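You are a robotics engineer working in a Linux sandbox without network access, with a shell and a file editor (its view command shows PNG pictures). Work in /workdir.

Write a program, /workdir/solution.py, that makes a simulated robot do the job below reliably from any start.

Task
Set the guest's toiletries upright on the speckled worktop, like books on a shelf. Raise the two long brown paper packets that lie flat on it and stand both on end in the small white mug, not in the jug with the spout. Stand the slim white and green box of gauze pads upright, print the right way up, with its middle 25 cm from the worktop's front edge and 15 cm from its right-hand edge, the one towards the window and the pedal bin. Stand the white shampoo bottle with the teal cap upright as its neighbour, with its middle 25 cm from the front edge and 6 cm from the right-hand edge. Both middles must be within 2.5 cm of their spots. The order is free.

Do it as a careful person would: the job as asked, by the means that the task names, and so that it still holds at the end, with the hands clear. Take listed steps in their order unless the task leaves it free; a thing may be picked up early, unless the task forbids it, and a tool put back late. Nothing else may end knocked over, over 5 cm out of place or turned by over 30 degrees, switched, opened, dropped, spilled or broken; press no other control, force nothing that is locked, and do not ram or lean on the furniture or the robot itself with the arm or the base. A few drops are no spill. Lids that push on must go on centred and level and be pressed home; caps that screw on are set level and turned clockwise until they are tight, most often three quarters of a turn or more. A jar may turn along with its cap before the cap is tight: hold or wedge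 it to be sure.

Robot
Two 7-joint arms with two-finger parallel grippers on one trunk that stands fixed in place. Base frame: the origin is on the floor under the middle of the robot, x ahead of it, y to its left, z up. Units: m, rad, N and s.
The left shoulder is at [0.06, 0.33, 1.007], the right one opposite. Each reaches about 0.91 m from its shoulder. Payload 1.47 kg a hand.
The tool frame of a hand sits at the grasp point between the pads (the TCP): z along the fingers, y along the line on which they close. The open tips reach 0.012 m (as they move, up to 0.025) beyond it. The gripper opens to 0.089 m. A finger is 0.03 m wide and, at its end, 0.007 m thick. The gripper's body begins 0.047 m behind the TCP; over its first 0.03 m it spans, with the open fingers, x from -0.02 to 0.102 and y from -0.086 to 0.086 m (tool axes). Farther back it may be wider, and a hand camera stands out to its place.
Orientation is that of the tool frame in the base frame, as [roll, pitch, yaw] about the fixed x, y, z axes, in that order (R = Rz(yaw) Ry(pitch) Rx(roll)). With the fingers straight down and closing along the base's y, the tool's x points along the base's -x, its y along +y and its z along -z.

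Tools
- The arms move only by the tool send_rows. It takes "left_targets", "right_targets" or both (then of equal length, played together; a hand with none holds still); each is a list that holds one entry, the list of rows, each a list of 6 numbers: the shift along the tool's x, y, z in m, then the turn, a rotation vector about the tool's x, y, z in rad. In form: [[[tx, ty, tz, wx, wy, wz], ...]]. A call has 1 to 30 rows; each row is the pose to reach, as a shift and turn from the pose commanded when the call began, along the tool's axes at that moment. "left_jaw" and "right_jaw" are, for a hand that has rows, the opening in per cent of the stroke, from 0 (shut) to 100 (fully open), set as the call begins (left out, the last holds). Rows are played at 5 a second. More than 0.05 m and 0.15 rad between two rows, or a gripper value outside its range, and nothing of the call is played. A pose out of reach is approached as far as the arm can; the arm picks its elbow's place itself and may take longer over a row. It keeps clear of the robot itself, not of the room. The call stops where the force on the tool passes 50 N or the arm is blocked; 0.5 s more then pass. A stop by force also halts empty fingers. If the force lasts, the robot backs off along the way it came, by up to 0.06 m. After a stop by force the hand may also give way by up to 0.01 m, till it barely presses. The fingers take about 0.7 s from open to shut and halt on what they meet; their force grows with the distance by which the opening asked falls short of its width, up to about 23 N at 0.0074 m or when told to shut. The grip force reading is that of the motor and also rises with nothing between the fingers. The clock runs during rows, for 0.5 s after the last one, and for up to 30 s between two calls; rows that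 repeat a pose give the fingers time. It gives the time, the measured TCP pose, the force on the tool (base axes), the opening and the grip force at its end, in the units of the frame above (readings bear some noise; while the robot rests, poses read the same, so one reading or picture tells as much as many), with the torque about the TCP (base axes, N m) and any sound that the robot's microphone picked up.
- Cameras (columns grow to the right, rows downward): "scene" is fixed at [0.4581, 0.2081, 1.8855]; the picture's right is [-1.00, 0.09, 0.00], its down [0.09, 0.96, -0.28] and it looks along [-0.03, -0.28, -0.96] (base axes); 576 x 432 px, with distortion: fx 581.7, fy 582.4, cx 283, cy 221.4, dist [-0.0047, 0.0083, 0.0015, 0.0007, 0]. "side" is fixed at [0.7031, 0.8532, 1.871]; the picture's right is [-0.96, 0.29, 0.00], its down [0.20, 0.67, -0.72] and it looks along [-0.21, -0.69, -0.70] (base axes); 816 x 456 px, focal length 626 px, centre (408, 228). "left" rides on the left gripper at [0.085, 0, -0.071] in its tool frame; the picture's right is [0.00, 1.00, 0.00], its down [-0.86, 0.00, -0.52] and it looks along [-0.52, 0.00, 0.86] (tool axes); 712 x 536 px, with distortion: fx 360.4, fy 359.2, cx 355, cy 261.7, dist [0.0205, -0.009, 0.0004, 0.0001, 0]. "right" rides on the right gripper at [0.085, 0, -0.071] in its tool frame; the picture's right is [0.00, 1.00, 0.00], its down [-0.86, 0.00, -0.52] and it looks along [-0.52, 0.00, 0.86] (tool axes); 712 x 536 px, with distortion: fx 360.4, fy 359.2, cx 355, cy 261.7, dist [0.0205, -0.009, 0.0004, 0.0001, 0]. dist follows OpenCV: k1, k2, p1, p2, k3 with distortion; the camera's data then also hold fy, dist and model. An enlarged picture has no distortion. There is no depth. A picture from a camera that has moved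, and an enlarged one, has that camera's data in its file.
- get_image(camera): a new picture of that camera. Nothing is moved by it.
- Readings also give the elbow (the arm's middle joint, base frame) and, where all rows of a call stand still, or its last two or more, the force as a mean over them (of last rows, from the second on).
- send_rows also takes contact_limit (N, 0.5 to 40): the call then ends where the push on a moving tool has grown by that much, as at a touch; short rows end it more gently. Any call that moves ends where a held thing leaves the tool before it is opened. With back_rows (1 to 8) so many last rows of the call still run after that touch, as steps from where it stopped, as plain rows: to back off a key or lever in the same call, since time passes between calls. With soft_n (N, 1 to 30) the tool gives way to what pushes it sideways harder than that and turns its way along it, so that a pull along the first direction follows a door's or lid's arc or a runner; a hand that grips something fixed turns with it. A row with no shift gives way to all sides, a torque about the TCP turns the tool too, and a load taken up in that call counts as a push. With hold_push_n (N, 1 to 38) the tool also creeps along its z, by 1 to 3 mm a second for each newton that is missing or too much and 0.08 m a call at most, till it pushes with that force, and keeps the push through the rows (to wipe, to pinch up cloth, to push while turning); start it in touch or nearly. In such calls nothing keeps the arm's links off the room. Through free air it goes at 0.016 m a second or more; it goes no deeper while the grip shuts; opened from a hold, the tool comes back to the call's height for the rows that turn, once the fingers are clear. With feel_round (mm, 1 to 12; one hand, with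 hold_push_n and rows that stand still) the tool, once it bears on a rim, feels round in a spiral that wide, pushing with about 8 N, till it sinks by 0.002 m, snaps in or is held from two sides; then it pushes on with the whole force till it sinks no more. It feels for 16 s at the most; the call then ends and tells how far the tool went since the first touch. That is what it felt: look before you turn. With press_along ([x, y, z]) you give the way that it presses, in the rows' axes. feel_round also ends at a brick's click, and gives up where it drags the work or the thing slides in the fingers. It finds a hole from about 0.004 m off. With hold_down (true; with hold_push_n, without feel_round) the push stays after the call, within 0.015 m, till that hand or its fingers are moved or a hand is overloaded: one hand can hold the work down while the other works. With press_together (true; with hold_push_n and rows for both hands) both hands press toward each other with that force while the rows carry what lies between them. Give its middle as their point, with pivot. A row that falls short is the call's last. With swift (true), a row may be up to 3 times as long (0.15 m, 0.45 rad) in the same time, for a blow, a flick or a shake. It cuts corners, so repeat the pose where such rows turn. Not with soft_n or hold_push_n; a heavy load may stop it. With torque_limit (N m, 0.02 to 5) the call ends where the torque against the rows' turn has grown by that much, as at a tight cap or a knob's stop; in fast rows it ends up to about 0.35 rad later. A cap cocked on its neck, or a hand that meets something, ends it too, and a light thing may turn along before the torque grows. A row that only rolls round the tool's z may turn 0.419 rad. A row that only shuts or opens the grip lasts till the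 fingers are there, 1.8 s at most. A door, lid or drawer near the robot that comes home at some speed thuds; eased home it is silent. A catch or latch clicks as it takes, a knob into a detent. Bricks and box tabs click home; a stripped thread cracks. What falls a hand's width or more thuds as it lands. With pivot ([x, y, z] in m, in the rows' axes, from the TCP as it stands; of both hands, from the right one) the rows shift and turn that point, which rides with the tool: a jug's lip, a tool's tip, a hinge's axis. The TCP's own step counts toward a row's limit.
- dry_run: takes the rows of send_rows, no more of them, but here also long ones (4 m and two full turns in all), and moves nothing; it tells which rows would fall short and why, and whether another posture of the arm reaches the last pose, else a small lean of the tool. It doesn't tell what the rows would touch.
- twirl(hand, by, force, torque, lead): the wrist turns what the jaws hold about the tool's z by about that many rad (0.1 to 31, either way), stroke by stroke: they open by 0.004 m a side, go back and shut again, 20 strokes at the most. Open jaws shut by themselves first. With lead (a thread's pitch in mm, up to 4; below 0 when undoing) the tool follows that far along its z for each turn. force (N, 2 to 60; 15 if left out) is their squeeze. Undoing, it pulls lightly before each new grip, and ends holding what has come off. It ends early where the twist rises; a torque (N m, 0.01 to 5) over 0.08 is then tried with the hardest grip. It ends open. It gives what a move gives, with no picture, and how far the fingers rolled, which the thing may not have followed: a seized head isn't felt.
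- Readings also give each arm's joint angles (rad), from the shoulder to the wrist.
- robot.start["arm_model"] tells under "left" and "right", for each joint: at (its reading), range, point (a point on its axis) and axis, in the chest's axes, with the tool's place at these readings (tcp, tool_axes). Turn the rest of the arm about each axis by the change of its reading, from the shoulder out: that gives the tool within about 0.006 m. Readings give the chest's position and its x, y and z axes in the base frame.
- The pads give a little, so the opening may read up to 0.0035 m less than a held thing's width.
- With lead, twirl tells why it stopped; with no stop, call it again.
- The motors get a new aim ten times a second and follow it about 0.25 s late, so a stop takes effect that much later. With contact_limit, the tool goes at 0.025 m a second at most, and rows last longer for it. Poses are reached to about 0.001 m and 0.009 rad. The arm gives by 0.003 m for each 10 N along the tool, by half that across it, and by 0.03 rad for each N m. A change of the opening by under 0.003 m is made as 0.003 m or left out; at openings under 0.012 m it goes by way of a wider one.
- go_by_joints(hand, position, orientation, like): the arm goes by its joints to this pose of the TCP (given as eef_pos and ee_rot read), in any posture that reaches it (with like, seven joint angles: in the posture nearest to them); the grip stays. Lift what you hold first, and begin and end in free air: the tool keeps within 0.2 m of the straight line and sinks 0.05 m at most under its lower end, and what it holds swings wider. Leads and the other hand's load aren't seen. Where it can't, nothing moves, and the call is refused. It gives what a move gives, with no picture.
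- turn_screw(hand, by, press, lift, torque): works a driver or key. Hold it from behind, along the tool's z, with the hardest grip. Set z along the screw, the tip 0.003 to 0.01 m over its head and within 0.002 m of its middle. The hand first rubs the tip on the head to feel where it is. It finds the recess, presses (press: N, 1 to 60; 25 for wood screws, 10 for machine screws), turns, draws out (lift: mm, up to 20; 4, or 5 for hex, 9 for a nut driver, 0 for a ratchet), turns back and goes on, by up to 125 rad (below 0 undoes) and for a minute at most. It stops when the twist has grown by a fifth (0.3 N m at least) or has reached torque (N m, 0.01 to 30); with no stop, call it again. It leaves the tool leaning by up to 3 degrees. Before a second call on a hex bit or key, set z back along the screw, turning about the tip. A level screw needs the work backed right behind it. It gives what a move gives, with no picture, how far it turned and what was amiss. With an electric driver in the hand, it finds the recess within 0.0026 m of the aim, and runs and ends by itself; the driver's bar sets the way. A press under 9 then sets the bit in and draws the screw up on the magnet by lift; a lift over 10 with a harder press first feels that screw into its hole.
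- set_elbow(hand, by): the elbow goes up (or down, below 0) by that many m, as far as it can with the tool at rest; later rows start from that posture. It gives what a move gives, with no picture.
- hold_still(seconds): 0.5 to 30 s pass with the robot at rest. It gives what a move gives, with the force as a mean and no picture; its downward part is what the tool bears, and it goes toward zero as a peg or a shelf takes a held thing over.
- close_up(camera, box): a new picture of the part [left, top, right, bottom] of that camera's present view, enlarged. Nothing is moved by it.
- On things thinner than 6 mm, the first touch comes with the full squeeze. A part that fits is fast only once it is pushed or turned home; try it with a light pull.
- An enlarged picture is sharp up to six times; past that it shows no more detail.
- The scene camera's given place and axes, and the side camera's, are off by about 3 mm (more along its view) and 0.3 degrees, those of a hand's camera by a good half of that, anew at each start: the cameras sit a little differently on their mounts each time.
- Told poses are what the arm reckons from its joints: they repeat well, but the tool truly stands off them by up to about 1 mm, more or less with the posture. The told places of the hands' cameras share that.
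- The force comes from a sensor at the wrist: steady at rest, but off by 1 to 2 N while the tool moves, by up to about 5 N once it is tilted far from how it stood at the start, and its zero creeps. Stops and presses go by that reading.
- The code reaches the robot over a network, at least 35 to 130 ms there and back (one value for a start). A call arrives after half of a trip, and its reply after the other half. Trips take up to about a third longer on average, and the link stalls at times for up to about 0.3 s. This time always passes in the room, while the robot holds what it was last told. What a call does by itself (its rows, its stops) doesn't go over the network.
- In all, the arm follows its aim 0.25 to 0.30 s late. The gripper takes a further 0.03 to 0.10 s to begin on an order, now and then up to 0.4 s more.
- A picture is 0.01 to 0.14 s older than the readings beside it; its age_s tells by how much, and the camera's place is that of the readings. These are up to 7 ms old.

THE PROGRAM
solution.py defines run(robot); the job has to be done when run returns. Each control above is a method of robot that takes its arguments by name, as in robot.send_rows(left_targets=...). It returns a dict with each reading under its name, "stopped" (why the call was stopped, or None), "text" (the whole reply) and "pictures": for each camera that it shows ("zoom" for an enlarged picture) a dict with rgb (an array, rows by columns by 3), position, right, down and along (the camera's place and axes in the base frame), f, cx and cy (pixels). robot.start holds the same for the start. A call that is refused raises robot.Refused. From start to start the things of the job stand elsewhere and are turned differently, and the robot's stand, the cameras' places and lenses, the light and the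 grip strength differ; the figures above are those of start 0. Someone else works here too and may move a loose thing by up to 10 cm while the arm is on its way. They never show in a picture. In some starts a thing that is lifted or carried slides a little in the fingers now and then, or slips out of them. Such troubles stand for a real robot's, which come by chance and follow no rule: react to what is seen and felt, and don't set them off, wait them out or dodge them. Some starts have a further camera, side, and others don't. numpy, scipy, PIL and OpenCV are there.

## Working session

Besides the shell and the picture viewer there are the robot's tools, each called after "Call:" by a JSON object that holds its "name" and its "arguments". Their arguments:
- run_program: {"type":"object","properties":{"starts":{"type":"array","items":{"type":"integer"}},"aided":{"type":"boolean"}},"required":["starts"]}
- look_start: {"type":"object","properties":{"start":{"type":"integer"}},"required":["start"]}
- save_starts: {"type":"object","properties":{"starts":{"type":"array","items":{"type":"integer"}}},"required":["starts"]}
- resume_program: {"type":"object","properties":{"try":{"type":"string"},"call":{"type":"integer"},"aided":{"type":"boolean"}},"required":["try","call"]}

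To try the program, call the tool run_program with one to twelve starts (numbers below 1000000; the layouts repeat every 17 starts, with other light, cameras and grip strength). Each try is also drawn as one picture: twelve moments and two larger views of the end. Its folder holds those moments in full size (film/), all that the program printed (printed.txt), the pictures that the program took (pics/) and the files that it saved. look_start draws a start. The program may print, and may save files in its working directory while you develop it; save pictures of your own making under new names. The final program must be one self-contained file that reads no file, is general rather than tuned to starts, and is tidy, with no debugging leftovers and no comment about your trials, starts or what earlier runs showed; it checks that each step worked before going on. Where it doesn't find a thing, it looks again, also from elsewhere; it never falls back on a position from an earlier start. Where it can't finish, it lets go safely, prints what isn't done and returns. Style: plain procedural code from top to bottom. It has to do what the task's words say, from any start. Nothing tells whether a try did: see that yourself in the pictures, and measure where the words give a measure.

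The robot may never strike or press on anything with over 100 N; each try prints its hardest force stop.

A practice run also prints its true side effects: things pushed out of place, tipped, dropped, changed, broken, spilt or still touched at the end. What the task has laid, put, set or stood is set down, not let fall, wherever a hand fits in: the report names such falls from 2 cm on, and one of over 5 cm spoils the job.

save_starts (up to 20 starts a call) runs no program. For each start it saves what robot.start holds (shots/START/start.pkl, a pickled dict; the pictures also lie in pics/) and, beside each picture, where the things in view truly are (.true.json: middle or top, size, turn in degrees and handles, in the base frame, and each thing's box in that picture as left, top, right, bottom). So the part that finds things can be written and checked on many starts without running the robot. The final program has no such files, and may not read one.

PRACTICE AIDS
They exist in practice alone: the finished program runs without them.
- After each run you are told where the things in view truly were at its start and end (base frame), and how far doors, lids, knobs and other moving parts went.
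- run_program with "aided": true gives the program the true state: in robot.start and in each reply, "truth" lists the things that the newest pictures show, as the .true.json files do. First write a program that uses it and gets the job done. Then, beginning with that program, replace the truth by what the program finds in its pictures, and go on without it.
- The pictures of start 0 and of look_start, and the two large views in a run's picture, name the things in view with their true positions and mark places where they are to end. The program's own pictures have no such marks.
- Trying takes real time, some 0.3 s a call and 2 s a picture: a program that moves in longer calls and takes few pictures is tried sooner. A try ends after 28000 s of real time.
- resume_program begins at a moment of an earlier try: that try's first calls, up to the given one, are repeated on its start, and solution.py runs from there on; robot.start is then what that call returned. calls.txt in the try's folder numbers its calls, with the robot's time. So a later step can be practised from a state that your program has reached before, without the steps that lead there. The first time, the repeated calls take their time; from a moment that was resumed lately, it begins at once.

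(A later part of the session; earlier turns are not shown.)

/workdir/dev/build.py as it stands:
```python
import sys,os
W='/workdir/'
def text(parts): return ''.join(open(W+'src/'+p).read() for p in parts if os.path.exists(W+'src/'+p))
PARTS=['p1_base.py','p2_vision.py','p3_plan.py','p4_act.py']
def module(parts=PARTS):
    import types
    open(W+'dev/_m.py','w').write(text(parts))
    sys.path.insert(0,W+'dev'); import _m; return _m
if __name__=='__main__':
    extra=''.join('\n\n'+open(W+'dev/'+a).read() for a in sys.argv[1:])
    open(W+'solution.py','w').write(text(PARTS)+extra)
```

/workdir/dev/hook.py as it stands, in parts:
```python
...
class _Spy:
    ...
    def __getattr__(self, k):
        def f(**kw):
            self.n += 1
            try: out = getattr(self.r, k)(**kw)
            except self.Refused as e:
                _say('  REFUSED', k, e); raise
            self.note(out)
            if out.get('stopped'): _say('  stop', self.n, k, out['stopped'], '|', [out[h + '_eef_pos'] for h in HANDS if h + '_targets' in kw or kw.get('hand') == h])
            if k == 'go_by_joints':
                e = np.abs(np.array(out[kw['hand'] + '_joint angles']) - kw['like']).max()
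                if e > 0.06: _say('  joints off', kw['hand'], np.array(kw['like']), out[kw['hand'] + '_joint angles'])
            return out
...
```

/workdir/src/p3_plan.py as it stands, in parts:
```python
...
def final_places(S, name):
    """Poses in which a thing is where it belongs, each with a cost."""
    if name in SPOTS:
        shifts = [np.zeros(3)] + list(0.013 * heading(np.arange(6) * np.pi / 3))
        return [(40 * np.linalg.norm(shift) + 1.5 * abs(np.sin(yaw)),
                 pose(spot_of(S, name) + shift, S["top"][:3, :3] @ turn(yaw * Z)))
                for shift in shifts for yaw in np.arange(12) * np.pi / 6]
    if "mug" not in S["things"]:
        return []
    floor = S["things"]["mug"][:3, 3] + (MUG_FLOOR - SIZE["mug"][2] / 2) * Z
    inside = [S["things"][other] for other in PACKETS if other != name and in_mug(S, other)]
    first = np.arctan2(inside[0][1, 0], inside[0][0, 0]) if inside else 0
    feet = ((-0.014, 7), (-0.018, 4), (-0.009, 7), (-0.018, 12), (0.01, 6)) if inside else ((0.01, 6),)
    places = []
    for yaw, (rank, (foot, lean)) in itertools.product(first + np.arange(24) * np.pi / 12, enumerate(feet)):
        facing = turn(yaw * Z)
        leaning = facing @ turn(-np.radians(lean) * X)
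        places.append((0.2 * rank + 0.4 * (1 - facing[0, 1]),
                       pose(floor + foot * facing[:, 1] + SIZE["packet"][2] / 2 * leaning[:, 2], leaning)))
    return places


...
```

View /workdir/runs/007_start0/film.png

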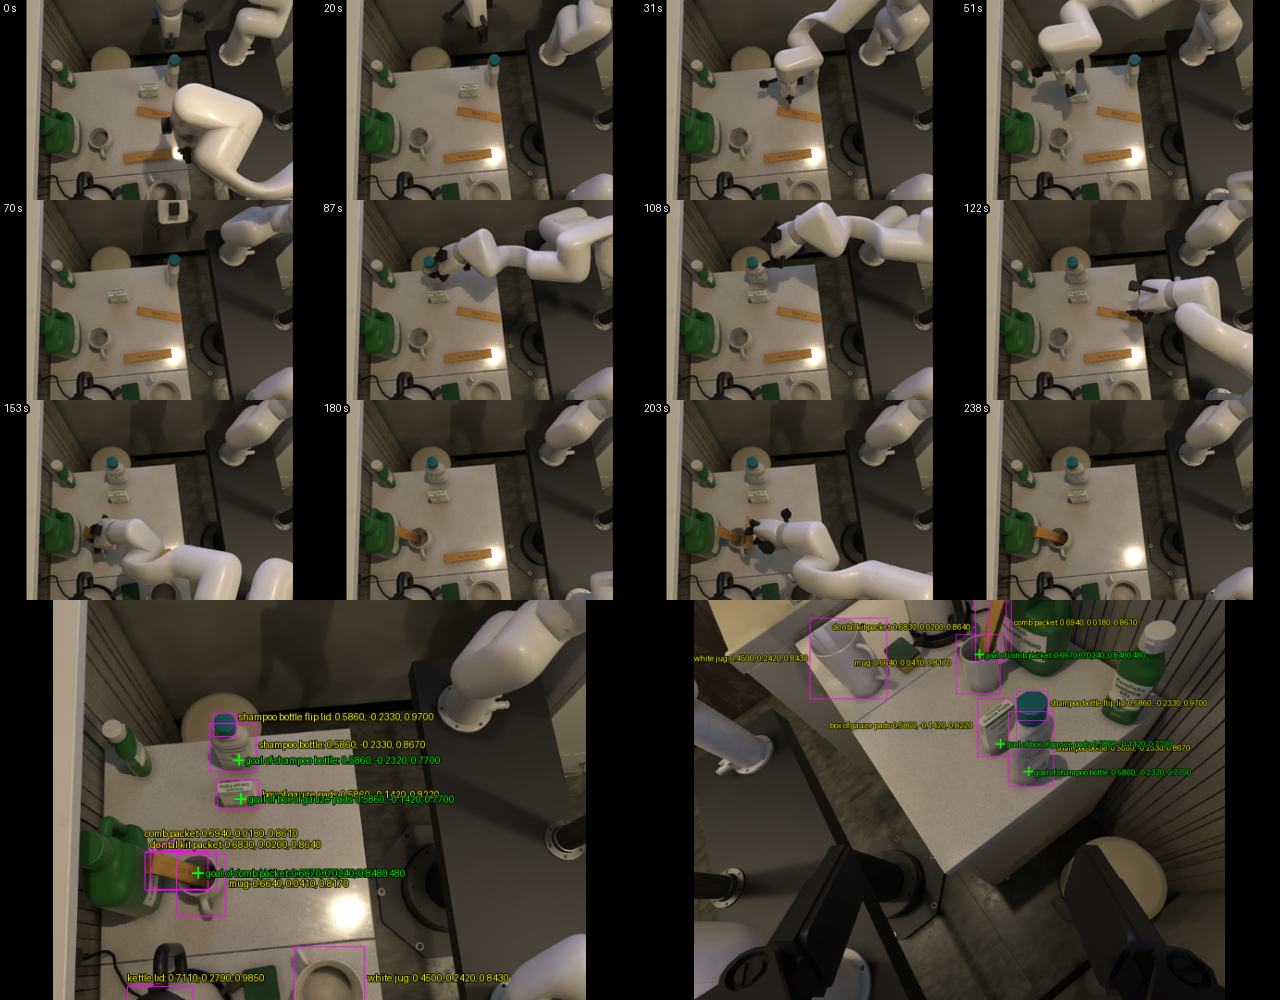

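```bash
cd /workdir/runs; cut -c1-220 007_start0/notes.txt; echo; grep -v -e held -e tilted 007_start5/notes.txt | cut -c1-220; du -sh 007*; df -h /workdir | tail -1
```

```text
PLAN call 11 box:right az0/0->0/0 spare=False 0s
 take True 0.0257 10.9 call 24
  held box truth-est [0.    0.    0.001] {'yaw': 0.0, 'tilt': 0}
  held box truth-est [-0.    -0.001  0.001] {'yaw': 0.0, 'tilt': 0}
  stop 32 send_rows stopped in row 10 (right hand): the force on the tool changed by as much as was asked; the commanded pose now lies on the row's line, as far along as the tool got | [[0.5858, -0.1418, 0.8497]]
 set_down True dz -0.0008 F [0.2, -0.1, -0.1] open 0.0257
PLAN call 47 bottle:right az90/-45->-0/-45 spare=False 0s
 take True 0.0432 22.9 call 59
  held bottle truth-est [ 0.     0.    -0.005] {'yaw': -90.0, 'tilt': 0}
  held bottle truth-est [-0.    -0.001 -0.005] {'yaw': 180.0, 'tilt': 1}
  stop 67 send_rows stopped in row 11 (right hand): the force on the tool changed by as much as was asked; the commanded pose now lies on the row's line, as far along as the tool got | [[0.577, -0.2329, 0.9012]]
 set_down True dz -0.0005 F [1.0, -0.2, -3.8] open 0.0432
PLAN call 82 packet 1:left az-16/45->-15/-39 spare=False 0s
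 take True 0.0383 11.2 call 96
  held packet 1 truth-est [ 0. -0. -0.] {'yaw': -107.0, 'tilt': 0}
  held packet 1 truth-est [-0.     0.001 -0.001] {'yaw': 75.0, 'tilt': 85}
  stop 105 send_rows stopped in row 25 (left hand): the force on the tool changed by as much as was asked; the commanded pose now lies on the row's line, as far along as the tool got | [[0.668, 0.022, 0.9241]]
 set_down True dz 0.0000 F [0.9, 0.9, -0.4] open 0.0383
  tilted packet 1 {'centre': [0.697, 0.017, 0.869], 'size': [0.039, 0.19, 0.009], 'yaw': 76.0, 'tilt': 76, 'foot_top_z': [0.776, 0.963]}
PLAN call 120 packet 2:left az2/45->-15/-38 spare=False 0s
  tilted packet 1 {'centre': [0.697, 0.017, 0.869], 'size': [0.039, 0.19, 0.009], 'yaw': 76.0, 'tilt': 76, 'foot_top_z': [0.776, 0.963]}
  tilted packet 1 {'centre': [0.697, 0.017, 0.869], 'size': [0.039, 0.19, 0.009], 'yaw': 76.0, 'tilt': 76, 'foot_top_z': [0.776, 0.963]}
  tilted packet 1 {'centre': [0.697, 0.017, 0.869], 'size': [0.039, 0.19, 0.009], 'yaw': 76.0, 'tilt': 76, 'foot_top_z': [0.776, 0.963]}
 take True 0.0383 11.0 call 134
  tilted packet 1 {'centre': [0.697, 0.017, 0.869], 'size': [0.039, 0.19, 0.009], 'yaw': 76.0, 'tilt': 76, 'foot_top_z': [0.776, 0.963]}
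  held packet 2 truth-est [0. 0. 0.] {'yaw': 91.0, 'tilt': 0}
  tilted packet 1 {'centre': [0.697, 0.017, 0.869], 'size': [0.039, 0.19, 0.009], 'yaw': 76.0, 'tilt': 76, 'foot_top_z': [0.776, 0.963]}
  held packet 2 truth-est [-0.     0.001 -0.001] {'yaw': -105.0, 'tilt': 83}
  stop 143 send_rows stopped in row 24 (left hand): the force on the tool changed by as much as was asked; the commanded pose now lies on the row's line, as far along as the tool got | [[0.6492, 0.0268, 0.9239]]
 set_down True dz 0.0019 F [1.0, 0.6, -0.5] open 0.0383
  tilted packet 1 {'centre': [0.694, 0.018, 0.861], 'size': [0.039, 0.19, 0.009], 'yaw': 77.0, 'tilt': 62, 'foot_top_z': [0.775, 0.948]}
  tilted packet 2 {'centre': [0.683, 0.02, 0.864], 'size': [0.039, 0.195, 0.012], 'yaw': -103.0, 'tilt': 63, 'foot_top_z': [0.774, 0.954]}

PLAN call 11 box:right az0/20->0/20 spare=False 0s
 take True 0.0257 11.0 call 24
  stop 32 send_rows stopped in row 10 (right hand): the force on the tool changed by as much as was asked; the commanded pose now lies on the row's line, as far along as the tool got | [[0.5865, -0.1425, 0.8504]]
 set_down True dz -0.0001 F [-0.1, 0.1, 0.6] open 0.0257
PLAN call 46 bottle:right az90/60->-0/60 spare=False 0s
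 take True 0.0436 27.3 call 59
  stop 67 send_rows stopped in row 11 (right hand): the force on the tool changed by as much as was asked; the commanded pose now lies on the row's line, as far along as the tool got | [[0.5747, -0.2324, 0.8981]]
 set_down True dz -0.0009 F [-0.5, -0.5, -3.1] open 0.0436
PLAN call 82 packet 1:right az0/45->15/-39 spare=False 0s
 take True 0.0383 10.5 call 96
  stop 106 send_rows stopped in row 2 (right hand): the force on the tool changed by as much as was asked; the commanded pose now lies on the row's line, as far along as the tool got | [[0.6428, -0.012, 0.922]]
 set_down True dz -0.0021 F [-0.2, -0.5, 1.5] open 0.0383
PLAN call 120 packet 2:right az-1/45->15/-38 spare=False 0s
  joints off right [ 1.211  0.018 -0.075  2.039 -0.92   0.946  1.666] [1.038, 0.019, 0.101, 2.039, -0.923, 0.951, 1.669]
 take True 0.0383 11.2 call 134
  stop 143 send_rows stopped in row 25 (right hand): the force on the tool changed by as much as was asked; the commanded pose now lies on the row's line, as far along as the tool got | [[0.6251, -0.0164, 0.92]]
 set_down True dz -0.0020 F [-0.1, -0.3, 0.9] open 0.0383
62M	007_start0
66M	007_start5
/dev/vda        252G  1.8G   80G   3% /
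```

```bash
cd /workdir; grep tilted runs/007_start5/notes.txt | tail -3 | cut -c1-150; python - <<'E'
s=open('/workdir/src/p3_plan.py').read()
s=s.replace('''feet = ((-0.014, 7), (-0.018, 4), (-0.009, 7), (-0.018, 12), (0.01, 6)) if inside else ((0.01, 6),)''','''feet = ((-0.016, -6), (0.016, 6), (-0.02, -3), (-0.02, 8), (0, 10)) if inside else ((0.016, 6),)''')
s=s.replace("places.append((0.2 * rank + 0.4","places.append((0.5 * max(rank - 1, 0) + 0.4")
open('/workdir/src/p3_plan.py','w').write(s)
E
cd dev; sed -i "s/_say('  stop', self.n, k, out\['stopped'\], '|'/_say('  stop', self.n, k, out['stopped'][:75], '|'/" hook.py; python build.py hook.py oracle.py
```

```text
  tilted packet 1 {'centre': [0.666, -0.002, 0.857], 'size': [0.039, 0.19, 0.009], 'yaw': 113.0, 'tilt': 57, 'foot_top_z': [0.775, 0.94]}
  tilted packet 1 {'centre': [0.668, -0.002, 0.859], 'size': [0.039, 0.19, 0.009], 'yaw': 111.0, 'tilt': 60, 'foot_top_z': [0.775, 0.943]}
  tilted packet 2 {'centre': [0.656, -0.009, 0.866], 'size': [0.039, 0.195, 0.012], 'yaw': 103.0, 'tilt': 66, 'foot_top_z': [0.775, 0.958]}
```

Call:
{"name": "run_program", "arguments": {"starts": [18,20,21,26,27,28,29,31], "aided": true}}

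```text
start 18: the program ran to its end; ended at 246 s after 160 calls; force stops 0; side effects: none; picture: runs/008_start18/film.png
truly, at the start (base frame, m): dental kit packet middle [0.41, 0.16, 0.776], turned -90.0 degrees; mug middle [0.601, 0.028, 0.817], turned 177.0 degrees; comb packet middle [0.561, -0.089, 0.774], turned -81.0 degrees; shampoo bottle middle [0.433, -0.184, 0.867], turned -90.0 degrees; wash cupboard worktop top [0.559, -0.012, 0.77], turned -90.0 degrees; box of gauze pads middle [0.404, 0.002, 0.822], turned 0.0 degrees; shampoo bottle flip lid middle [0.433, -0.184, 0.97], turned to -0.0 degrees (shut 0.0, open 150.0); white jug middle [0.4, 0.292, 0.843], turned -60.0 degrees; kettle lid middle [0.661, 0.329, 0.985], turned to -0.0 degrees (shut 0.0, open 82.0); lid middle [0.75, 0.05, 1.036], turned -90.0 degrees; kettle switch middle [0.563, 0.277, 0.808], turned to 0.0 degrees (shut 0.0, open 14.0); sponge middle [0.515, 0.3, 0.786]; shower gel bottle flip lid middle [0.75, -0.2, 0.95], turned to -0.0 degrees (shut 0.0, open 150.0); nail brush middle [0.74, 0.195, 1.387], turned -10.0 degrees
truly, at the end (base frame, m): dental kit packet middle [0.59, 0.018, 0.873], turned 108.0 degrees; mug middle [0.601, 0.028, 0.817], turned 177.0 degrees; comb packet middle [0.661, 0.016, 0.864], turned 75.0 degrees; shampoo bottle middle [0.536, -0.181, 0.867], turned 180.0 degrees; wash cupboard worktop top [0.559, -0.012, 0.77], turned -90.0 degrees; box of gauze pads middle [0.541, -0.081, 0.822], turned 0.0 degrees; shampoo bottle flip lid middle [0.536, -0.181, 0.97], turned to -0.0 degrees (shut 0.0, open 150.0); white jug middle [0.4, 0.292, 0.843], turned -60.0 degrees; kettle lid middle [0.661, 0.329, 0.985],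 turned to -0.0 degrees (shut 0.0, open 82.0)
truly, parts that move: shampoo bottle flip lid turns from 0 (shut) to 150 (open) degrees: -0 at the start, -0 to -0 on the way, -0 at the end; kettle lid turns from 0 (shut) to 82 (open) degrees: -0 at the start, -0 to -0 on the way, -0 at the end; kettle switch turns from 0 (shut) to 14 (open) degrees: 0 at the start, 0 to 0 on the way, 0 at the end; shower gel bottle flip lid turns from 0 (shut) to 150 (open) degrees: -0 at the start, -0 to -0 on the way, -0 at the end; spray bottle trigger turns from 0 (shut) to 20 (open) degrees: -0 at the start, -0 to -0 on the way, -0 at the end; wash cupboard drawer slides from 0 (shut) to 415 (open) mm: 0 at the start, 0 to 0 on the way, 0 at the end; top drawer unit drawer slides from 0 (shut) to 415 (open) mm: 0 at the start, 0 to 0 on the way, 0 at the end
Both packets stand in the mug, box and bottle on their spots.
['bottle', 'packet 1', 'box', 'packet 2'] cpu 3 looks 25

start 20: the program ran to its end; ended at 280 s after 153 calls; force stops 0; side effects: none; picture: runs/008_start20/film.png
truly, at the start (base frame, m): dental kit packet middle [0.46, 0.21, 0.776], turned -90.0 degrees; mug middle [0.686, 0.076, 0.817], turned -84.0 degrees; comb packet middle [0.524, 0.051, 0.774], turned -177.0 degrees; shampoo bottle middle [0.373, -0.109, 0.867], turned -90.0 degrees; wash cupboard worktop top [0.609, 0.038, 0.77], turned -90.0 degrees; box of gauze pads middle [0.451, 0.112, 0.822], turned 0.0 degrees; shampoo bottle flip lid middle [0.373, -0.109, 0.97], turned to -0.0 degrees (shut 0.0, open 150.0); white jug middle [0.45, 0.342, 0.843], turned -60.0 degrees; sponge middle [0.565, 0.35, 0.786]; kettle switch middle [0.613, 0.327, 0.808], turned to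 0.0 degrees (shut 0.0, open 14.0); kettle lid middle [0.711, 0.379, 0.985], turned to -0.0 degrees (shut 0.0, open 82.0); lid middle [0.8, 0.1, 1.036], turned -90.0 degrees
truly, at the end (base frame, m): dental kit packet middle [0.709, 0.11, 0.874], turned 120.0 degrees; mug middle [0.686, 0.076, 0.817], turned -84.0 degrees; comb packet middle [0.655, 0.085, 0.871], turned 108.0 degrees; shampoo bottle middle [0.586, -0.133, 0.867], turned -180.0 degrees; wash cupboard worktop top [0.609, 0.038, 0.77], turned -90.0 degrees; box of gauze pads middle [0.599, -0.042, 0.822], turned 0.0 degrees; shampoo bottle flip lid middle [0.586, -0.133, 0.97], turned to -0.0 degrees (shut 0.0, open 150.0); white jug middle [0.45, 0.342, 0.843], turned -60.0 degrees; kettle lid middle [0.711, 0.379, 0.985], turned to -0.0 degrees (shut 0.0, open 82.0)
truly, parts that move: shampoo bottle flip lid turns from 0 (shut) to 150 (open) degrees: -0 at the start, -0 to -0 on the way, -0 at the end; kettle switch turns from 0 (shut) to 14 (open) degrees: 0 at the start, 0 to 0 on the way, 0 at the end; kettle lid turns from 0 (shut) to 82 (open) degrees: -0 at the start, -0 to -0 on the way, -0 at the end; shower gel bottle flip lid turns from 0 (shut) to 150 (open) degrees: -0 at the start, -0 to -0 on the way, -0 at the end; wash cupboard drawer slides from 0 (shut) to 415 (open) mm: 0 at the start, 0 to 0 on the way, 0 at the end; top drawer unit drawer slides from 0 (shut) to 415 (open) mm: 0 at the start, 0 to 0 on the way, 0 at the end; second drawer unit drawer slides from 0 (shut) to 415 (open) mm: 0 at the start, 0 to 0 on the way, 0 at the end; spray bottle trigger turns from 0 (shut) to 20 (open) degrees: -0 at the start, -0 to -0 on the way, -0 at the end
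Both packets stand in the mug, box and bottle on their spots.
['box', 'bottle', 'packet 2', 'packet 1'] cpu 46 looks 25

start 21: the program ran to its end; ended at 250 s after 156 calls; force stops 0; side effects: none; picture: runs/008_start21/film.png
truly, at the start (base frame, m): dental kit packet middle [0.46, 0.16, 0.776], turned -90.0 degrees; mug middle [0.674, 0.027, 0.817], turned -170.0 degrees; comb packet middle [0.515, -0.148, 0.774], turned 147.0 degrees; shampoo bottle middle [0.387, -0.184, 0.867], turned -90.0 degrees; wash cupboard worktop top [0.609, -0.012, 0.77], turned -90.0 degrees; box of gauze pads middle [0.438, -0.031, 0.822], turned 0.0 degrees; shampoo bottle flip lid middle [0.387, -0.184, 0.97], turned to -0.0 degrees (shut 0.0, open 150.0); white jug middle [0.45, 0.292, 0.843], turned -60.0 degrees; kettle lid middle [0.711, 0.329, 0.985], turned to -0.0 degrees (shut 0.0, open 82.0); kettle switch middle [0.613, 0.277, 0.808], turned to 0.0 degrees (shut 0.0, open 14.0); sponge middle [0.565, 0.3, 0.786]; lid middle [0.8, 0.05, 1.036], turned -90.0 degrees; shower gel bottle flip lid middle [0.8, -0.2, 0.95], turned to -0.0 degrees (shut 0.0, open 150.0)
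truly, at the end (base frame, m): dental kit packet middle [0.663, 0.024, 0.874], turned 103.0 degrees; mug middle [0.674, 0.027, 0.817], turned -170.0 degrees; comb packet middle [0.717, 0.035, 0.863], turned -79.0 degrees; shampoo bottle middle [0.586, -0.18, 0.867], turned 179.0 degrees; wash cupboard worktop top [0.609, -0.012, 0.77], turned -90.0 degrees; box of gauze pads middle [0.586, -0.092, 0.823], turned -30.0 degrees; shampoo bottle flip lid middle [0.586, -0.18, 0.97], turned to -0.0 degrees (shut 0.0, open 150.0); white jug middle [0.45, 0.292, 0.843], turned -60.0 degrees; kettle lid middle [0.711, 0.329, 0.985], turned to -0.0 degrees (shut 0.0, open 82.0)
truly, parts that move: shampoo bottle flip lid turns from 0 (shut) to 150 (open) degrees: -0 at the start, -0 to -0 on the way, -0 at the end; kettle lid turns from 0 (shut) to 82 (open) degrees: -0 at the start, -0 to -0 on the way, -0 at the end; kettle switch turns from 0 (shut) to 14 (open) degrees: 0 at the start, 0 to 0 on the way, 0 at the end; shower gel bottle flip lid turns from 0 (shut) to 150 (open) degrees: -0 at the start, -0 to -0 on the way, -0 at the end; wash cupboard drawer slides from 0 (shut) to 415 (open) mm: 0 at the start, 0 to 0 on the way, 0 at the end; top drawer unit drawer slides from 0 (shut) to 415 (open) mm: 0 at the start, 0 to 0 on the way, 0 at the end
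Both packets stand in the mug, box and bottle on their spots.
['bottle', 'packet 1', 'box', 'packet 2'] cpu 3 looks 25

start 26: the program ran to its end; ended at 270 s after 180 calls; force stops 0; side effects: none; picture: runs/008_start26/film.png
truly, at the start (base frame, m): dental kit packet middle [0.41, 0.21, 0.776], turned -90.0 degrees; mug middle [0.64, 0.06, 0.817], turned 87.0 degrees; comb packet middle [0.392, 0.122, 0.774], turned 106.0 degrees; shampoo bottle middle [0.408, -0.111, 0.867], turned -90.0 degrees; wash cupboard worktop top [0.559, 0.038, 0.77], turned -90.0 degrees; box of gauze pads middle [0.402, -0.002, 0.822], turned 0.0 degrees; shampoo bottle flip lid middle [0.408, -0.111, 0.97], turned to -0.0 degrees (shut 0.0, open 150.0); white jug middle [0.4, 0.342, 0.843], turned -60.0 degrees; kettle lid middle [0.661, 0.38, 0.985], turned to -0.0 degrees (shut 0.0, open 82.0); shower gel bottle flip lid middle [0.75, -0.15, 0.95], turned to -0.0 degrees (shut 0.0, open 150.0); lid middle [0.75, 0.1, 1.036], turned -90.0 degrees; kettle switch middle [0.563, 0.328, 0.808], turned to 0.0 degrees (shut 0.0, open 14.0)
truly, at the end (base frame, m): dental kit packet middle [0.611, 0.033, 0.874], turned 108.0 degrees; mug middle [0.64, 0.06, 0.817], turned 87.0 degrees; comb packet middle [0.667, 0.053, 0.871], turned -68.0 degrees; shampoo bottle middle [0.537, -0.131, 0.867], turned 180.0 degrees; wash cupboard worktop top [0.559, 0.038, 0.77], turned -90.0 degrees; box of gauze pads middle [0.536, -0.042, 0.822], turned -30.0 degrees; shampoo bottle flip lid middle [0.537, -0.131, 0.97], turned to -0.0 degrees (shut 0.0, open 150.0); white jug middle [0.4, 0.342, 0.843], turned -60.0 degrees; kettle lid middle [0.661, 0.38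, 0.985], turned to -0.0 degrees (shut 0.0, open 82.0)
truly, parts that move: shampoo bottle flip lid turns from 0 (shut) to 150 (open) degrees: -0 at the start, -0 to -0 on the way, -0 at the end; kettle lid turns from 0 (shut) to 82 (open) degrees: -0 at the start, -0 to -0 on the way, -0 at the end; shower gel bottle flip lid turns from 0 (shut) to 150 (open) degrees: -0 at the start, -0 to -0 on the way, -0 at the end; kettle switch turns from 0 (shut) to 14 (open) degrees: 0 at the start, 0 to 0 on the way, 0 at the end; wash cupboard drawer slides from 0 (shut) to 415 (open) mm: 0 at the start, 0 to 0 on the way, 0 at the end; top drawer unit drawer slides from 0 (shut) to 415 (open) mm: 0 at the start, 0 to 0 on the way, 0 at the end; second drawer unit drawer slides from 0 (shut) to 415 (open) mm: 0 at the start, 0 to 0 on the way, 0 at the end
Both packets stand in the mug, box and bottle on their spots.
['box', 'bottle', 'packet 1', 'packet 2(x)', 'packet 2'] cpu 4 looks 29

start 27: the program ran to its end; ended at 324 s after 228 calls; force stops 0; side effects: none; picture: runs/008_start27/film.png
truly, at the start (base frame, m): dental kit packet middle [0.46, 0.16, 0.776], turned -90.0 degrees; mug middle [0.655, 0.088, 0.817], turned -98.0 degrees; comb packet middle [0.529, -0.145, 0.774], turned -133.0 degrees; shampoo bottle middle [0.365, -0.15, 0.867], turned -90.0 degrees; wash cupboard worktop top [0.609, -0.012, 0.77], turned -90.0 degrees; box of gauze pads middle [0.463, 0.01, 0.822], turned 0.0 degrees; shampoo bottle flip lid middle [0.365, -0.15, 0.97], turned to -0.0 degrees (shut 0.0, open 150.0); white jug middle [0.45, 0.292, 0.843], turned -60.0 degrees; sponge middle [0.565, 0.3, 0.786]; kettle switch middle [0.613, 0.277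, 0.808], turned to 0.0 degrees (shut 0.0, open 14.0); kettle lid middle [0.711, 0.329, 0.985], turned to -0.0 degrees (shut 0.0, open 82.0); kettle middle [0.71, 0.301, 0.884], turned -90.0 degrees; lid middle [0.8, 0.05, 1.036], turned -90.0 degrees
truly, at the end (base frame, m): dental kit packet middle [0.636, 0.087, 0.874], turned 134.0 degrees; mug middle [0.655, 0.088, 0.817], turned -98.0 degrees; comb packet middle [0.68, 0.118, 0.86], turned 114.0 degrees; shampoo bottle middle [0.586, -0.182, 0.867], turned 179.0 degrees; wash cupboard worktop top [0.609, -0.012, 0.77], turned -90.0 degrees; box of gauze pads middle [0.586, -0.092, 0.822], turned 0.0 degrees; shampoo bottle flip lid middle [0.586, -0.181, 0.97], turned to -0.0 degrees (shut 0.0, open 150.0); white jug middle [0.45, 0.292, 0.843], turned -60.0 degrees; kettle lid middle [0.711, 0.329, 0.985], turned to -0.0 degrees (shut 0.0, open 82.0)
truly, parts that move: shampoo bottle flip lid turns from 0 (shut) to 150 (open) degrees: -0 at the start, -0 to -0 on the way, -0 at the end; kettle switch turns from 0 (shut) to 14 (open) degrees: 0 at the start, 0 to 0 on the way, 0 at the end; kettle lid turns from 0 (shut) to 82 (open) degrees: -0 at the start, -0 to -0 on the way, -0 at the end; shower gel bottle flip lid turns from 0 (shut) to 150 (open) degrees: -0 at the start, -0 to -0 on the way, -0 at the end; wash cupboard drawer slides from 0 (shut) to 415 (open) mm: 0 at the start, 0 to 0 on the way, 0 at the end; top drawer unit drawer slides from 0 (shut) to 415 (open) mm: 0 at the start, 0 to 0 on the way, 0 at the end
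Both packets stand in the mug, box and bottle on their spots.
['box', 'packet 1', 'bottle', 'packet 2', 'bottle'] cpu 5 looks 38

start 28: the program ran to its end; ended at 275 s after 179 calls; force stops 0; side effects: none; picture: runs/008_start28/film.png
truly, at the start (base frame, m): dental kit packet middle [0.41, 0.16, 0.776], turned -90.0 degrees; mug middle [0.456, 0.063, 0.817], turned 149.0 degrees; comb packet middle [0.551, -0.054, 0.774], turned 85.0 degrees; shampoo bottle middle [0.306, -0.152, 0.867], turned -90.0 degrees; wash cupboard worktop top [0.559, -0.012, 0.77], turned -90.0 degrees; box of gauze pads middle [0.38, -0.171, 0.822], turned 0.0 degrees; shampoo bottle flip lid middle [0.306, -0.152, 0.97], turned to -0.0 degrees (shut 0.0, open 150.0); shower gel bottle flip lid middle [0.75, -0.2, 0.95], turned to -0.0 degrees (shut 0.0, open 150.0); lid middle [0.75, 0.05, 1.036], turned -90.0 degrees; white jug middle [0.4, 0.292, 0.843], turned -60.0 degrees; kettle lid middle [0.661, 0.329, 0.985], turned to -0.0 degrees (shut 0.0, open 82.0); shower gel bottle middle [0.75, -0.2, 0.858], turned -80.0 degrees; kettle switch middle [0.563, 0.277, 0.808], turned to 0.0 degrees (shut 0.0, open 14.0); sponge middle [0.515, 0.3, 0.786]
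truly, at the end (base frame, m): dental kit packet middle [0.5, 0.061, 0.873], turned 103.0 degrees; mug middle [0.456, 0.063, 0.817], turned 149.0 degrees; comb packet middle [0.551, -0.054, 0.774], turned 85.0 degrees; shampoo bottle middle [0.538, -0.18, 0.867], turned 0.0 degrees; wash cupboard worktop top [0.559, -0.012, 0.77], turned -90.0 degrees; box of gauze pads middle [0.543, -0.103, 0.822], turned -180.0 degrees; shampoo bottle flip lid middle [0.538, -0.181, 0.97], turned to -0.0 degrees (shut 0.0, open 150.0); white jug middle [0.4, 0.292, 0.843], turned -60.0 degrees; kettle lid middle [0.661, 0.329, 0.985], turned to -0.0 degrees (shut 0.0, open 82.0)
truly, parts that move: shampoo bottle flip lid turns from 0 (shut) to 150 (open) degrees: -0 at the start, -0 to -0 on the way, -0 at the end; shower gel bottle flip lid turns from 0 (shut) to 150 (open) degrees: -0 at the start, -0 to -0 on the way, -0 at the end; kettle lid turns from 0 (shut) to 82 (open) degrees: -0 at the start, -0 to -0 on the way, -0 at the end; kettle switch turns from 0 (shut) to 14 (open) degrees: 0 at the start, 0 to 0 on the way, 0 at the end; spray bottle trigger turns from 0 (shut) to 20 (open) degrees: -0 at the start, -0 to -0 on the way, -0 at the end; wash cupboard drawer slides from 0 (shut) to 415 (open) mm: 0 at the start, 0 to 0 on the way, 0 at the end; top drawer unit drawer slides from 0 (shut) to 415 (open) mm: 0 at the start, 0 to 0 on the way, 0 at the end
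Not done: packet 1
['box', 'bottle', 'packet 2', 'none', 'none', 'none'] cpu 15 looks 23

start 29: the program ran to its end; ended at 285 s after 155 calls; force stops 0; side effects: none; picture: runs/008_start29/film.png
truly, at the start (base frame, m): dental kit packet middle [0.452, 0.14, 0.776], turned -91.0 degrees; mug middle [0.671, 0.064, 0.817], turned -165.0 degrees; comb packet middle [0.531, 0.001, 0.774], turned 13.0 degrees; shampoo bottle middle [0.489, -0.188, 0.867], turned -90.0 degrees; wash cupboard worktop top [0.609, -0.012, 0.77], turned -90.0 degrees; box of gauze pads middle [0.432, 0.013, 0.822], turned 0.0 degrees; shampoo bottle flip lid middle [0.489, -0.188, 0.97], turned to -0.0 degrees (shut 0.0, open 150.0); white jug middle [0.45, 0.292, 0.843], turned -60.0 degrees; shower gel bottle flip lid middle [0.8, -0.2, 0.95], turned to -0.0 degrees (shut 0.0, open 150.0); kettle lid middle [0.711, 0.33, 0.985], turned to -0.0 degrees (shut 0.0, open 82.0)
truly, at the end (base frame, m): dental kit packet middle [0.71, 0.081, 0.862], turned 117.0 degrees; mug middle [0.671, 0.064, 0.817], turned -165.0 degrees; comb packet middle [0.66, 0.061, 0.872], turned -75.0 degrees; shampoo bottle middle [0.586, -0.183, 0.867], turned 180.0 degrees; wash cupboard worktop top [0.609, -0.012, 0.77], turned -90.0 degrees; box of gauze pads middle [0.599, -0.093, 0.822], turned 61.0 degrees; shampoo bottle flip lid middle [0.586, -0.182, 0.97], turned to -0.0 degrees (shut 0.0, open 150.0); white jug middle [0.45, 0.292, 0.843], turned -60.0 degrees; kettle lid middle [0.711, 0.33, 0.985], turned to -0.0 degrees (shut 0.0, open 82.0)
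truly, parts that move: shampoo bottle flip lid turns from 0 (shut) to 150 (open) degrees: -0 at the start, -0 to -0 on the way, -0 at the end; shower gel bottle flip lid turns from 0 (shut) to 150 (open) degrees: -0 at the start, -0 to -0 on the way, -0 at the end; kettle lid turns from 0 (shut) to 82 (open) degrees: -0 at the start, -0 to -0 on the way, -0 at the end; kettle switch turns from 0 (shut) to 14 (open) degrees: 0 at the start, 0 to 0 on the way, 0 at the end; wash cupboard drawer slides from 0 (shut) to 415 (open) mm: 0 at the start, 0 to 0 on the way, 0 at the end; top drawer unit drawer slides from 0 (shut) to 415 (open) mm: 0 at the start, 0 to 0 on the way, 0 at the end
Both packets stand in the mug, box and bottle on their spots.
['box', 'bottle', 'packet 2', 'packet 1'] cpu 57 looks 25

start 31: the program ran to its end; ended at 258 s after 164 calls; force stops 0; side effects: none; picture: runs/008_start31/film.png
truly, at the start (base frame, m): dental kit packet middle [0.417, 0.084, 0.776], turned -67.0 degrees; mug middle [0.681, 0.1, 0.817], turned -113.0 degrees; comb packet middle [0.581, -0.04, 0.774], turned 108.0 degrees; shampoo bottle middle [0.528, -0.153, 0.867], turned -90.0 degrees; wash cupboard worktop top [0.609, -0.012, 0.77], turned -90.0 degrees; box of gauze pads middle [0.41, -0.092, 0.822], turned 0.0 degrees; shampoo bottle flip lid middle [0.528, -0.153, 0.97], turned to -0.0 degrees (shut 0.0, open 150.0); white jug middle [0.45, 0.292, 0.843], turned -60.0 degrees; kettle lid middle [0.711, 0.33, 0.985], turned to -0.0 degrees (shut 0.0, open 82.0); kettle switch middle [0.613, 0.278, 0.808], turned to 0.0 degrees (shut 0.0, open 14.0); sponge middle [0.565, 0.3, 0.786]; lid middle [0.8, 0.05, 1.036], turned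 -90.0 degrees
truly, at the end (base frame, m): dental kit packet middle [0.672, 0.121, 0.865], turned 90.0 degrees; mug middle [0.681, 0.1, 0.817], turned -113.0 degrees; comb packet middle [0.662, 0.115, 0.86], turned -87.0 degrees; shampoo bottle middle [0.586, -0.181, 0.867], turned -180.0 degrees; wash cupboard worktop top [0.609, -0.012, 0.77], turned -90.0 degrees; box of gauze pads middle [0.598, -0.092, 0.822], turned -180.0 degrees; shampoo bottle flip lid middle [0.586, -0.181, 0.97], turned to -0.0 degrees (shut 0.0, open 150.0); white jug middle [0.45, 0.292, 0.843], turned -60.0 degrees; kettle lid middle [0.711, 0.33, 0.985], turned to -0.0 degrees (shut 0.0, open 82.0)
truly, parts that move: shampoo bottle flip lid turns from 0 (shut) to 150 (open) degrees: -0 at the start, -0 to -0 on the way, -0 at the end; kettle lid turns from 0 (shut) to 82 (open) degrees: -0 at the start, -0 to -0 on the way, -0 at the end; kettle switch turns from 0 (shut) to 14 (open) degrees: 0 at the start, 0 to 0 on the way, 0 at the end; shower gel bottle flip lid turns from 0 (shut) to 150 (open) degrees: -0 at the start, -0 to -0 on the way, -0 at the end; wash cupboard drawer slides from 0 (shut) to 415 (open) mm: 0 at the start, 0 to 0 on the way, 0 at the end; top drawer unit drawer slides from 0 (shut) to 415 (open) mm: 0 at the start, 0 to 0 on the way, 0 at the end
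Both packets stand in the mug, box and bottle on their spots.
['box', 'bottle', 'packet 2', 'packet 1'] cpu 18 looks 26
```

```bash
cd /workdir/runs; for s in 18 20 21 26 27 28 29 31; do echo "== $s"; grep -e MOVED -e REFUSED -e 'not held' -e 'take False' -e 'set_down False' -e 'joints off' 008_start$s/notes.txt | cut -c1-170; grep stop 008_start$s/notes.txt | grep -v 'force on the tool changed' | cut -c1-200; grep tilted 008_start$s/notes.txt | sed "s/.*tilted \(packet .\).*'tilt': \([0-9]*\).*/\1:\2/" | uniq | tr '\n' ' '; echo; done; echo; grep -v tilted 008_start27/notes.txt | sed -n '/bottle:/,$p' | cut -c1-150 | head -50
```

```text
== 18
  MOVED mug [-0.118 -0.4   -0.6  ] 68 call 46
  joints off left [ 0.619  0.034 -0.166  1.817 -0.432  1.145  0.697] [0.346, 0.035, 0.113, 1.813, -0.443, 1.152, 0.703]
  joints off right [ 0.816 -0.074 -0.147  1.894 -0.266  1.097  0.715] [0.74, -0.072, -0.077, 1.892, -0.258, 1.098, 0.709]
packet 1:97 packet 2:101 
== 20
  joints off left [-1.041 -0.098 -0.02   1.737  0.912  2.153 -2.008] [-0.976, -0.101, -0.08, 1.742, 0.911, 2.147, -2.004]
  joints off left [-1.041 -0.098 -0.02   1.737  0.912  2.153 -2.008] [-0.979, -0.098, -0.079, 1.738, 0.909, 2.149, -2.007]
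  joints off right [ 0.4   -0.088  0.189  1.911 -0.369  0.693 -0.964] [0.337, -0.089, 0.25, 1.911, -0.358, 0.691, -0.976]
  joints off left [ 0.196 -0.018  0.061  2.014  0.682  1.05  -1.582] [-0.103, -0.016, 0.36, 2.011, 0.688, 1.054, -1.587]
packet 2:83 packet 1:99 packet 2:83 
== 21
packet 1:61 packet 1:64 packet 2:97 
== 26
  joints off right [ 0.622 -0.014 -0.059  1.788  0.023  1.326  0.398] [0.55, -0.014, 0.014, 1.789, 0.021, 1.325, 0.398]
  MOVED packet 2 [-0.004 -0.062  0.   ] 1 call 133
 take False 0.0649 0.0 call 133
packet 1:81 packet 2:98 
== 27
 set_down False dz 0.0315 F [-1.8, -0.8, -0.7] open 0.0437
 set_down False dz 0.0314 F [-1.3, -0.9, -2.1] open 0.0437
 set_down False dz 0.0311 F [-1.0, -0.3, -1.8] open 0.0437
 set_down False dz 0.0313 F [-1.4, -0.8, -1.6] open 0.0437
 set_down False dz 0.0309 F [-1.1, -1.3, -1.7] open 0.0437
 set_down False dz 0.0310 F [-0.9, -0.5, -0.2] open 0.0431
 set_down False dz 0.0311 F [-0.7, -0.6, 0.6] open 0.0431
  MOVED bottle [ 0.042 -0.007 -0.033] 3 call 154
packet 1:57 packet 1:59 packet 2:91 packet 1:59 packet 2:91 packet 1:59 packet 2:91 packet 1:59 packet 2:91 packet 1:59 packet 2:91 packet 1:59 packet 2:91 packet 1:59 packet 2:91 
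== 28
  MOVED mug [-0.266 -0.374 -0.6  ] 96 call 32
  joints off right [ 1.068  0.063 -0.016  1.838 -0.383  1.93  -0.525] [0.859, 0.066, 0.201, 1.836, -0.391, 1.936, -0.513]
packet 2:81 
== 29
  joints off right [-1.033 -0.257  0.535  2.167  0.932  1.606 -1.86 ] [-0.97, -0.244, 0.482, 2.166, 0.922, 1.592, -1.85]
  joints off right [-1.451  0.006  1.133  2.111  0.962  1.542 -2.189] [-1.325, 0.007, 1.005, 2.11, 0.965, 1.543, -2.189]
  joints off left [ 0.341 -0.03   0.062  2.059  0.672  0.843 -1.33 ] [0.016, -0.031, 0.382, 2.059, 0.684, 0.848, -1.337]
packet 2:60 packet 1:92 packet 2:61 
== 31
  joints off right [ 0.544 -0.093 -0.17   1.728  0.063  1.287  0.397] [0.71, -0.101, -0.323, 1.733, 0.042, 1.283, 0.414]
  MOVED box [-0.001  0.    -0.006] 0 call 48
  joints off right [ 0.573  0.008 -0.669  1.983  0.813  1.345  1.202] [0.403, 0.007, -0.496, 1.981, 0.808, 1.344, 1.21]
  joints off right [ 2.015 -0.006 -1.597  1.97   1.92  -0.217  0.94 ] [2.224, -0.005, -1.805, 1.969, 1.929, -0.218, 0.929]
  joints off right [ 1.532 -0.128 -1.198  1.943  1.227  0.116  0.975] [1.464, -0.108, -1.14, 1.939, 1.269, 0.129, 0.948]
packet 2:84 packet 1:119 packet 2:116 

PLAN call 83 bottle:right az90/-45->-0/-45 spare=False 0s
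 take True 0.0431 20.4 call 95
  held bottle truth-est [-0.001  0.001 -0.005] {'yaw': -90.0, 'tilt': 0}
  held bottle truth-est [ 0.004 -0.001 -0.036] {'yaw': 174.0, 'tilt': 2}
  stop 104 send_rows stopped in row 2 (right hand): the force on the tool changed by as much as  | [[0.5766, -0.182, 0.9332]]
 set_down False dz 0.0315 F [-1.8, -0.8, -0.7] open 0.0437
  held bottle truth-est [ 0.005 -0.003 -0.036] {'yaw': 175.0, 'tilt': 2}
  stop 109 send_rows stopped in row 2 (right hand): the force on the tool changed by as much as  | [[0.5772, -0.1827, 0.9331]]
 set_down False dz 0.0314 F [-1.3, -0.9, -2.1] open 0.0437
  held bottle truth-est [ 0.005 -0.002 -0.036] {'yaw': 175.0, 'tilt': 2}
  stop 114 send_rows stopped in row 2 (right hand): the force on the tool changed by as much as  | [[0.5766, -0.181, 0.9328]]
 set_down False dz 0.0311 F [-1.0, -0.3, -1.8] open 0.0437
  held bottle truth-est [ 0.005 -0.002 -0.036] {'yaw': 175.0, 'tilt': 2}
  stop 119 send_rows stopped in row 2 (right hand): the force on the tool changed by as much as  | [[0.5769, -0.1817, 0.933]]
 set_down False dz 0.0313 F [-1.4, -0.8, -1.6] open 0.0437
  held bottle truth-est [ 0.005 -0.002 -0.036] {'yaw': 175.0, 'tilt': 2}
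  stop 124 send_rows stopped in row 2 (right hand): the force on the tool changed by as much as  | [[0.5768, -0.1817, 0.9326]]
 set_down False dz 0.0309 F [-1.1, -1.3, -1.7] open 0.0437
  held bottle truth-est [ 0.005 -0.002 -0.035] {'yaw': 176.0, 'tilt': 2}
  held bottle truth-est [ 0.005 -0.003 -0.036] {'yaw': 176.0, 'tilt': 2}
  held bottle truth-est [ 0.016 -0.001 -0.033] {'yaw': 178.0, 'tilt': 15}
  stop 135 send_rows stopped in row 2 (right hand): the force on the tool changed by as much as  | [[0.3853, 0.0209, 0.9327]]
 set_down False dz 0.0310 F [-0.9, -0.5, -0.2] open 0.0431
  stop 137 send_rows stopped in row 2 (right hand): the force on the tool changed by as much as  | [[0.3876, 0.0178, 0.933]]
 set_down False dz 0.0311 F [-0.7, -0.6, 0.6] open 0.0431
  MOVED bottle [ 0.042 -0.007 -0.033] 3 call 154
PLAN call 154 packet 2:right az0/45->45/-51 spare=False 0s
 take True 0.0384 12.3 call 168
  held packet 2 truth-est [ 0.  0. -0.] {'yaw': -90.0, 'tilt': 0}
  held packet 2 truth-est [ 0.001  0.    -0.002] {'yaw': 135.0, 'tilt': 98}
  stop 177 send_rows stopped in row 23 (right hand): the force on the tool changed by as much as | [[0.6197, 0.0703, 0.921]]
 set_down True dz 0.0038 F [-1.2, -0.3, -0.2] open 0.0384
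PLAN call 192 bottle:right az-3/-45->-0/-45 spare=False 0s
 take True 0.0431 21.0 call 206
  held bottle truth-est [ 0.002  0.    -0.004] {'yaw': 177.0, 'tilt': 0}
  held bottle truth-est [ 0.001  0.    -0.004] {'yaw': 179.0, 'tilt': 0}
  stop 214 send_rows stopped in row 10 (right hand): the force on the tool changed by as much as | [[0.5765, -0.1816, 0.9008]]
 set_down True dz -0.0009 F [-0.9, -0.7, -2.3] open 0.0431
```

```bash
cd /workdir/runs; for s in 18 20 21 26 27 28 29 31; do echo "== $s"; grep -A14 'PLAN.*packet' 008_start$s/notes.txt | grep -e 'PLAN.*packet' -e 'held packet' -e 'set_down.*0.038' | grep -v "'tilt': 0" | cut -c1-120; done; grep tilted 008_start31/notes.txt | uniq | cut -c1-160
```

```text
== 18
PLAN call 46 packet 1:left az9/45->-15/-39 spare=False 0s
  held packet 1 truth-est [-0.    -0.001 -0.01 ] {'yaw': -81.0, 'tilt': 7}
  held packet 1 truth-est [ 0.009 -0.002 -0.001] {'yaw': 75.0, 'tilt': 91}
 set_down True dz -0.0078 F [-0.2, 1.0, 1.1] open 0.0384
PLAN call 121 packet 2:right az0/35->15/-61 spare=False 0s
  held packet 2 truth-est [ 0.001  0.    -0.003] {'yaw': 105.0, 'tilt': 96}
 set_down True dz 0.0050 F [-0.6, -0.6, 0.5] open 0.0384
== 20
PLAN call 81 packet 2:right az0/35->30/-49 spare=False 21s
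  held packet 2 truth-est [0.    0.001 0.   ] {'yaw': 120.0, 'tilt': 84}
 set_down True dz 0.0009 F [-0.5, -0.2, 0.5] open 0.0384
PLAN call 118 packet 1:left az-87/35->15/-61 spare=False 21s
  held packet 1 truth-est [-0.001 -0.001  0.   ] {'yaw': 105.0, 'tilt': 96}
 set_down True dz 0.0001 F [1.3, 0.2, -2.8] open 0.0384
== 21
PLAN call 46 packet 1:right az57/45->15/-39 spare=False 0s
  held packet 1 truth-est [-0.001  0.001  0.001] {'yaw': -75.0, 'tilt': 84}
 set_down True dz -0.0012 F [0.4, 0.1, 1.0] open 0.038
PLAN call 118 packet 2:right az0/45->15/-51 spare=False 0s
  held packet 2 truth-est [-0.001  0.001 -0.001] {'yaw': 105.0, 'tilt': 96}
 set_down True dz 0.0022 F [0.3, 0.3, 0.9] open 0.038
== 26
PLAN call 82 packet 1:right az16/35->30/-49 spare=False 0s
  held packet 1 truth-est [ 0.001 -0.001  0.003] {'yaw': -60.0, 'tilt': 84}
 set_down True dz -0.0031 F [-0.8, 0.0, 0.9] open 0.0384
PLAN call 120 packet 2:right az0/25->15/-71 spare=False 0s
PLAN call 143 packet 2:right az-1/45->15/-51 spare=False 0s
  held packet 2 truth-est [ 0.001 -0.001  0.002] {'yaw': 105.0, 'tilt': 96}
 set_down True dz -0.0003 F [-0.4, 0.1, 0.0] open 0.0384
== 27
PLAN call 46 packet 1:left az-43/45->15/-39 spare=False 0s
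  held packet 1 truth-est [-0.001 -0.    -0.002] {'yaw': 105.0, 'tilt': 84}
 set_down True dz 0.0003 F [0.4, -0.1, 0.2] open 0.0384
PLAN call 154 packet 2:right az0/45->45/-51 spare=False 0s
  held packet 2 truth-est [ 0.001  0.    -0.002] {'yaw': 135.0, 'tilt': 98}
 set_down True dz 0.0038 F [-1.2, -0.3, -0.2] open 0.0384
== 28
PLAN call 85 packet 2:right az0/35->15/-49 spare=False 0s
  held packet 2 truth-est [-0.     0.    -0.001] {'yaw': 105.0, 'tilt': 84}
 set_down True dz 0.0022 F [0.5, 0.4, 0.9] open 0.0384
== 29
PLAN call 83 packet 2:right az-1/25->15/-59 spare=False 25s
  held packet 2 truth-est [ 0.001 -0.     0.001] {'yaw': 120.0, 'tilt': 84}
 set_down True dz 0.0003 F [0.3, 0.3, 0.4] open 0.038
PLAN call 120 packet 1:left az-77/35->15/-61 spare=False 29s
  held packet 1 truth-est [0.    0.001 0.   ] {'yaw': -75.0, 'tilt': 96}
 set_down True dz 0.0004 F [0.3, -0.3, 0.9] open 0.038
== 31
PLAN call 89 packet 2:left az23/45->15/-39 spare=False 6s
  held packet 2 truth-est [ 0.    -0.001 -0.   ] {'yaw': 105.0, 'tilt': 84}
 set_down True dz 0.0056 F [0.0, -0.1, 0.2] open 0.0384
PLAN call 126 packet 1:left az18/45->0/-51 spare=False 6s
  held packet 1 truth-est [-0. -0. -0.] {'yaw': -90.0, 'tilt': 96}
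 set_down True dz -0.0007 F [0.4, -0.1, 0.5] open 0.0384
  tilted packet 2 {'centre': [0.717, 0.125, 0.874], 'size': [0.039, 0.195, 0.012], 'yaw': 106.0, 'tilt': 84, 'foot_top_z': [0.776, 0.971]}
  tilted packet 1 {'centre': [0.662, 0.115, 0.86], 'size': [0.039, 0.19, 0.009], 'yaw': -87.0, 'tilt': 119, 'foot_top_z': [0.775, 0.945]}
  tilted packet 2 {'centre': [0.672, 0.121, 0.865], 'size': [0.039, 0.195, 0.012], 'yaw': 90.0, 'tilt': 116, 'foot_top_z': [0.774, 0.956]}
```

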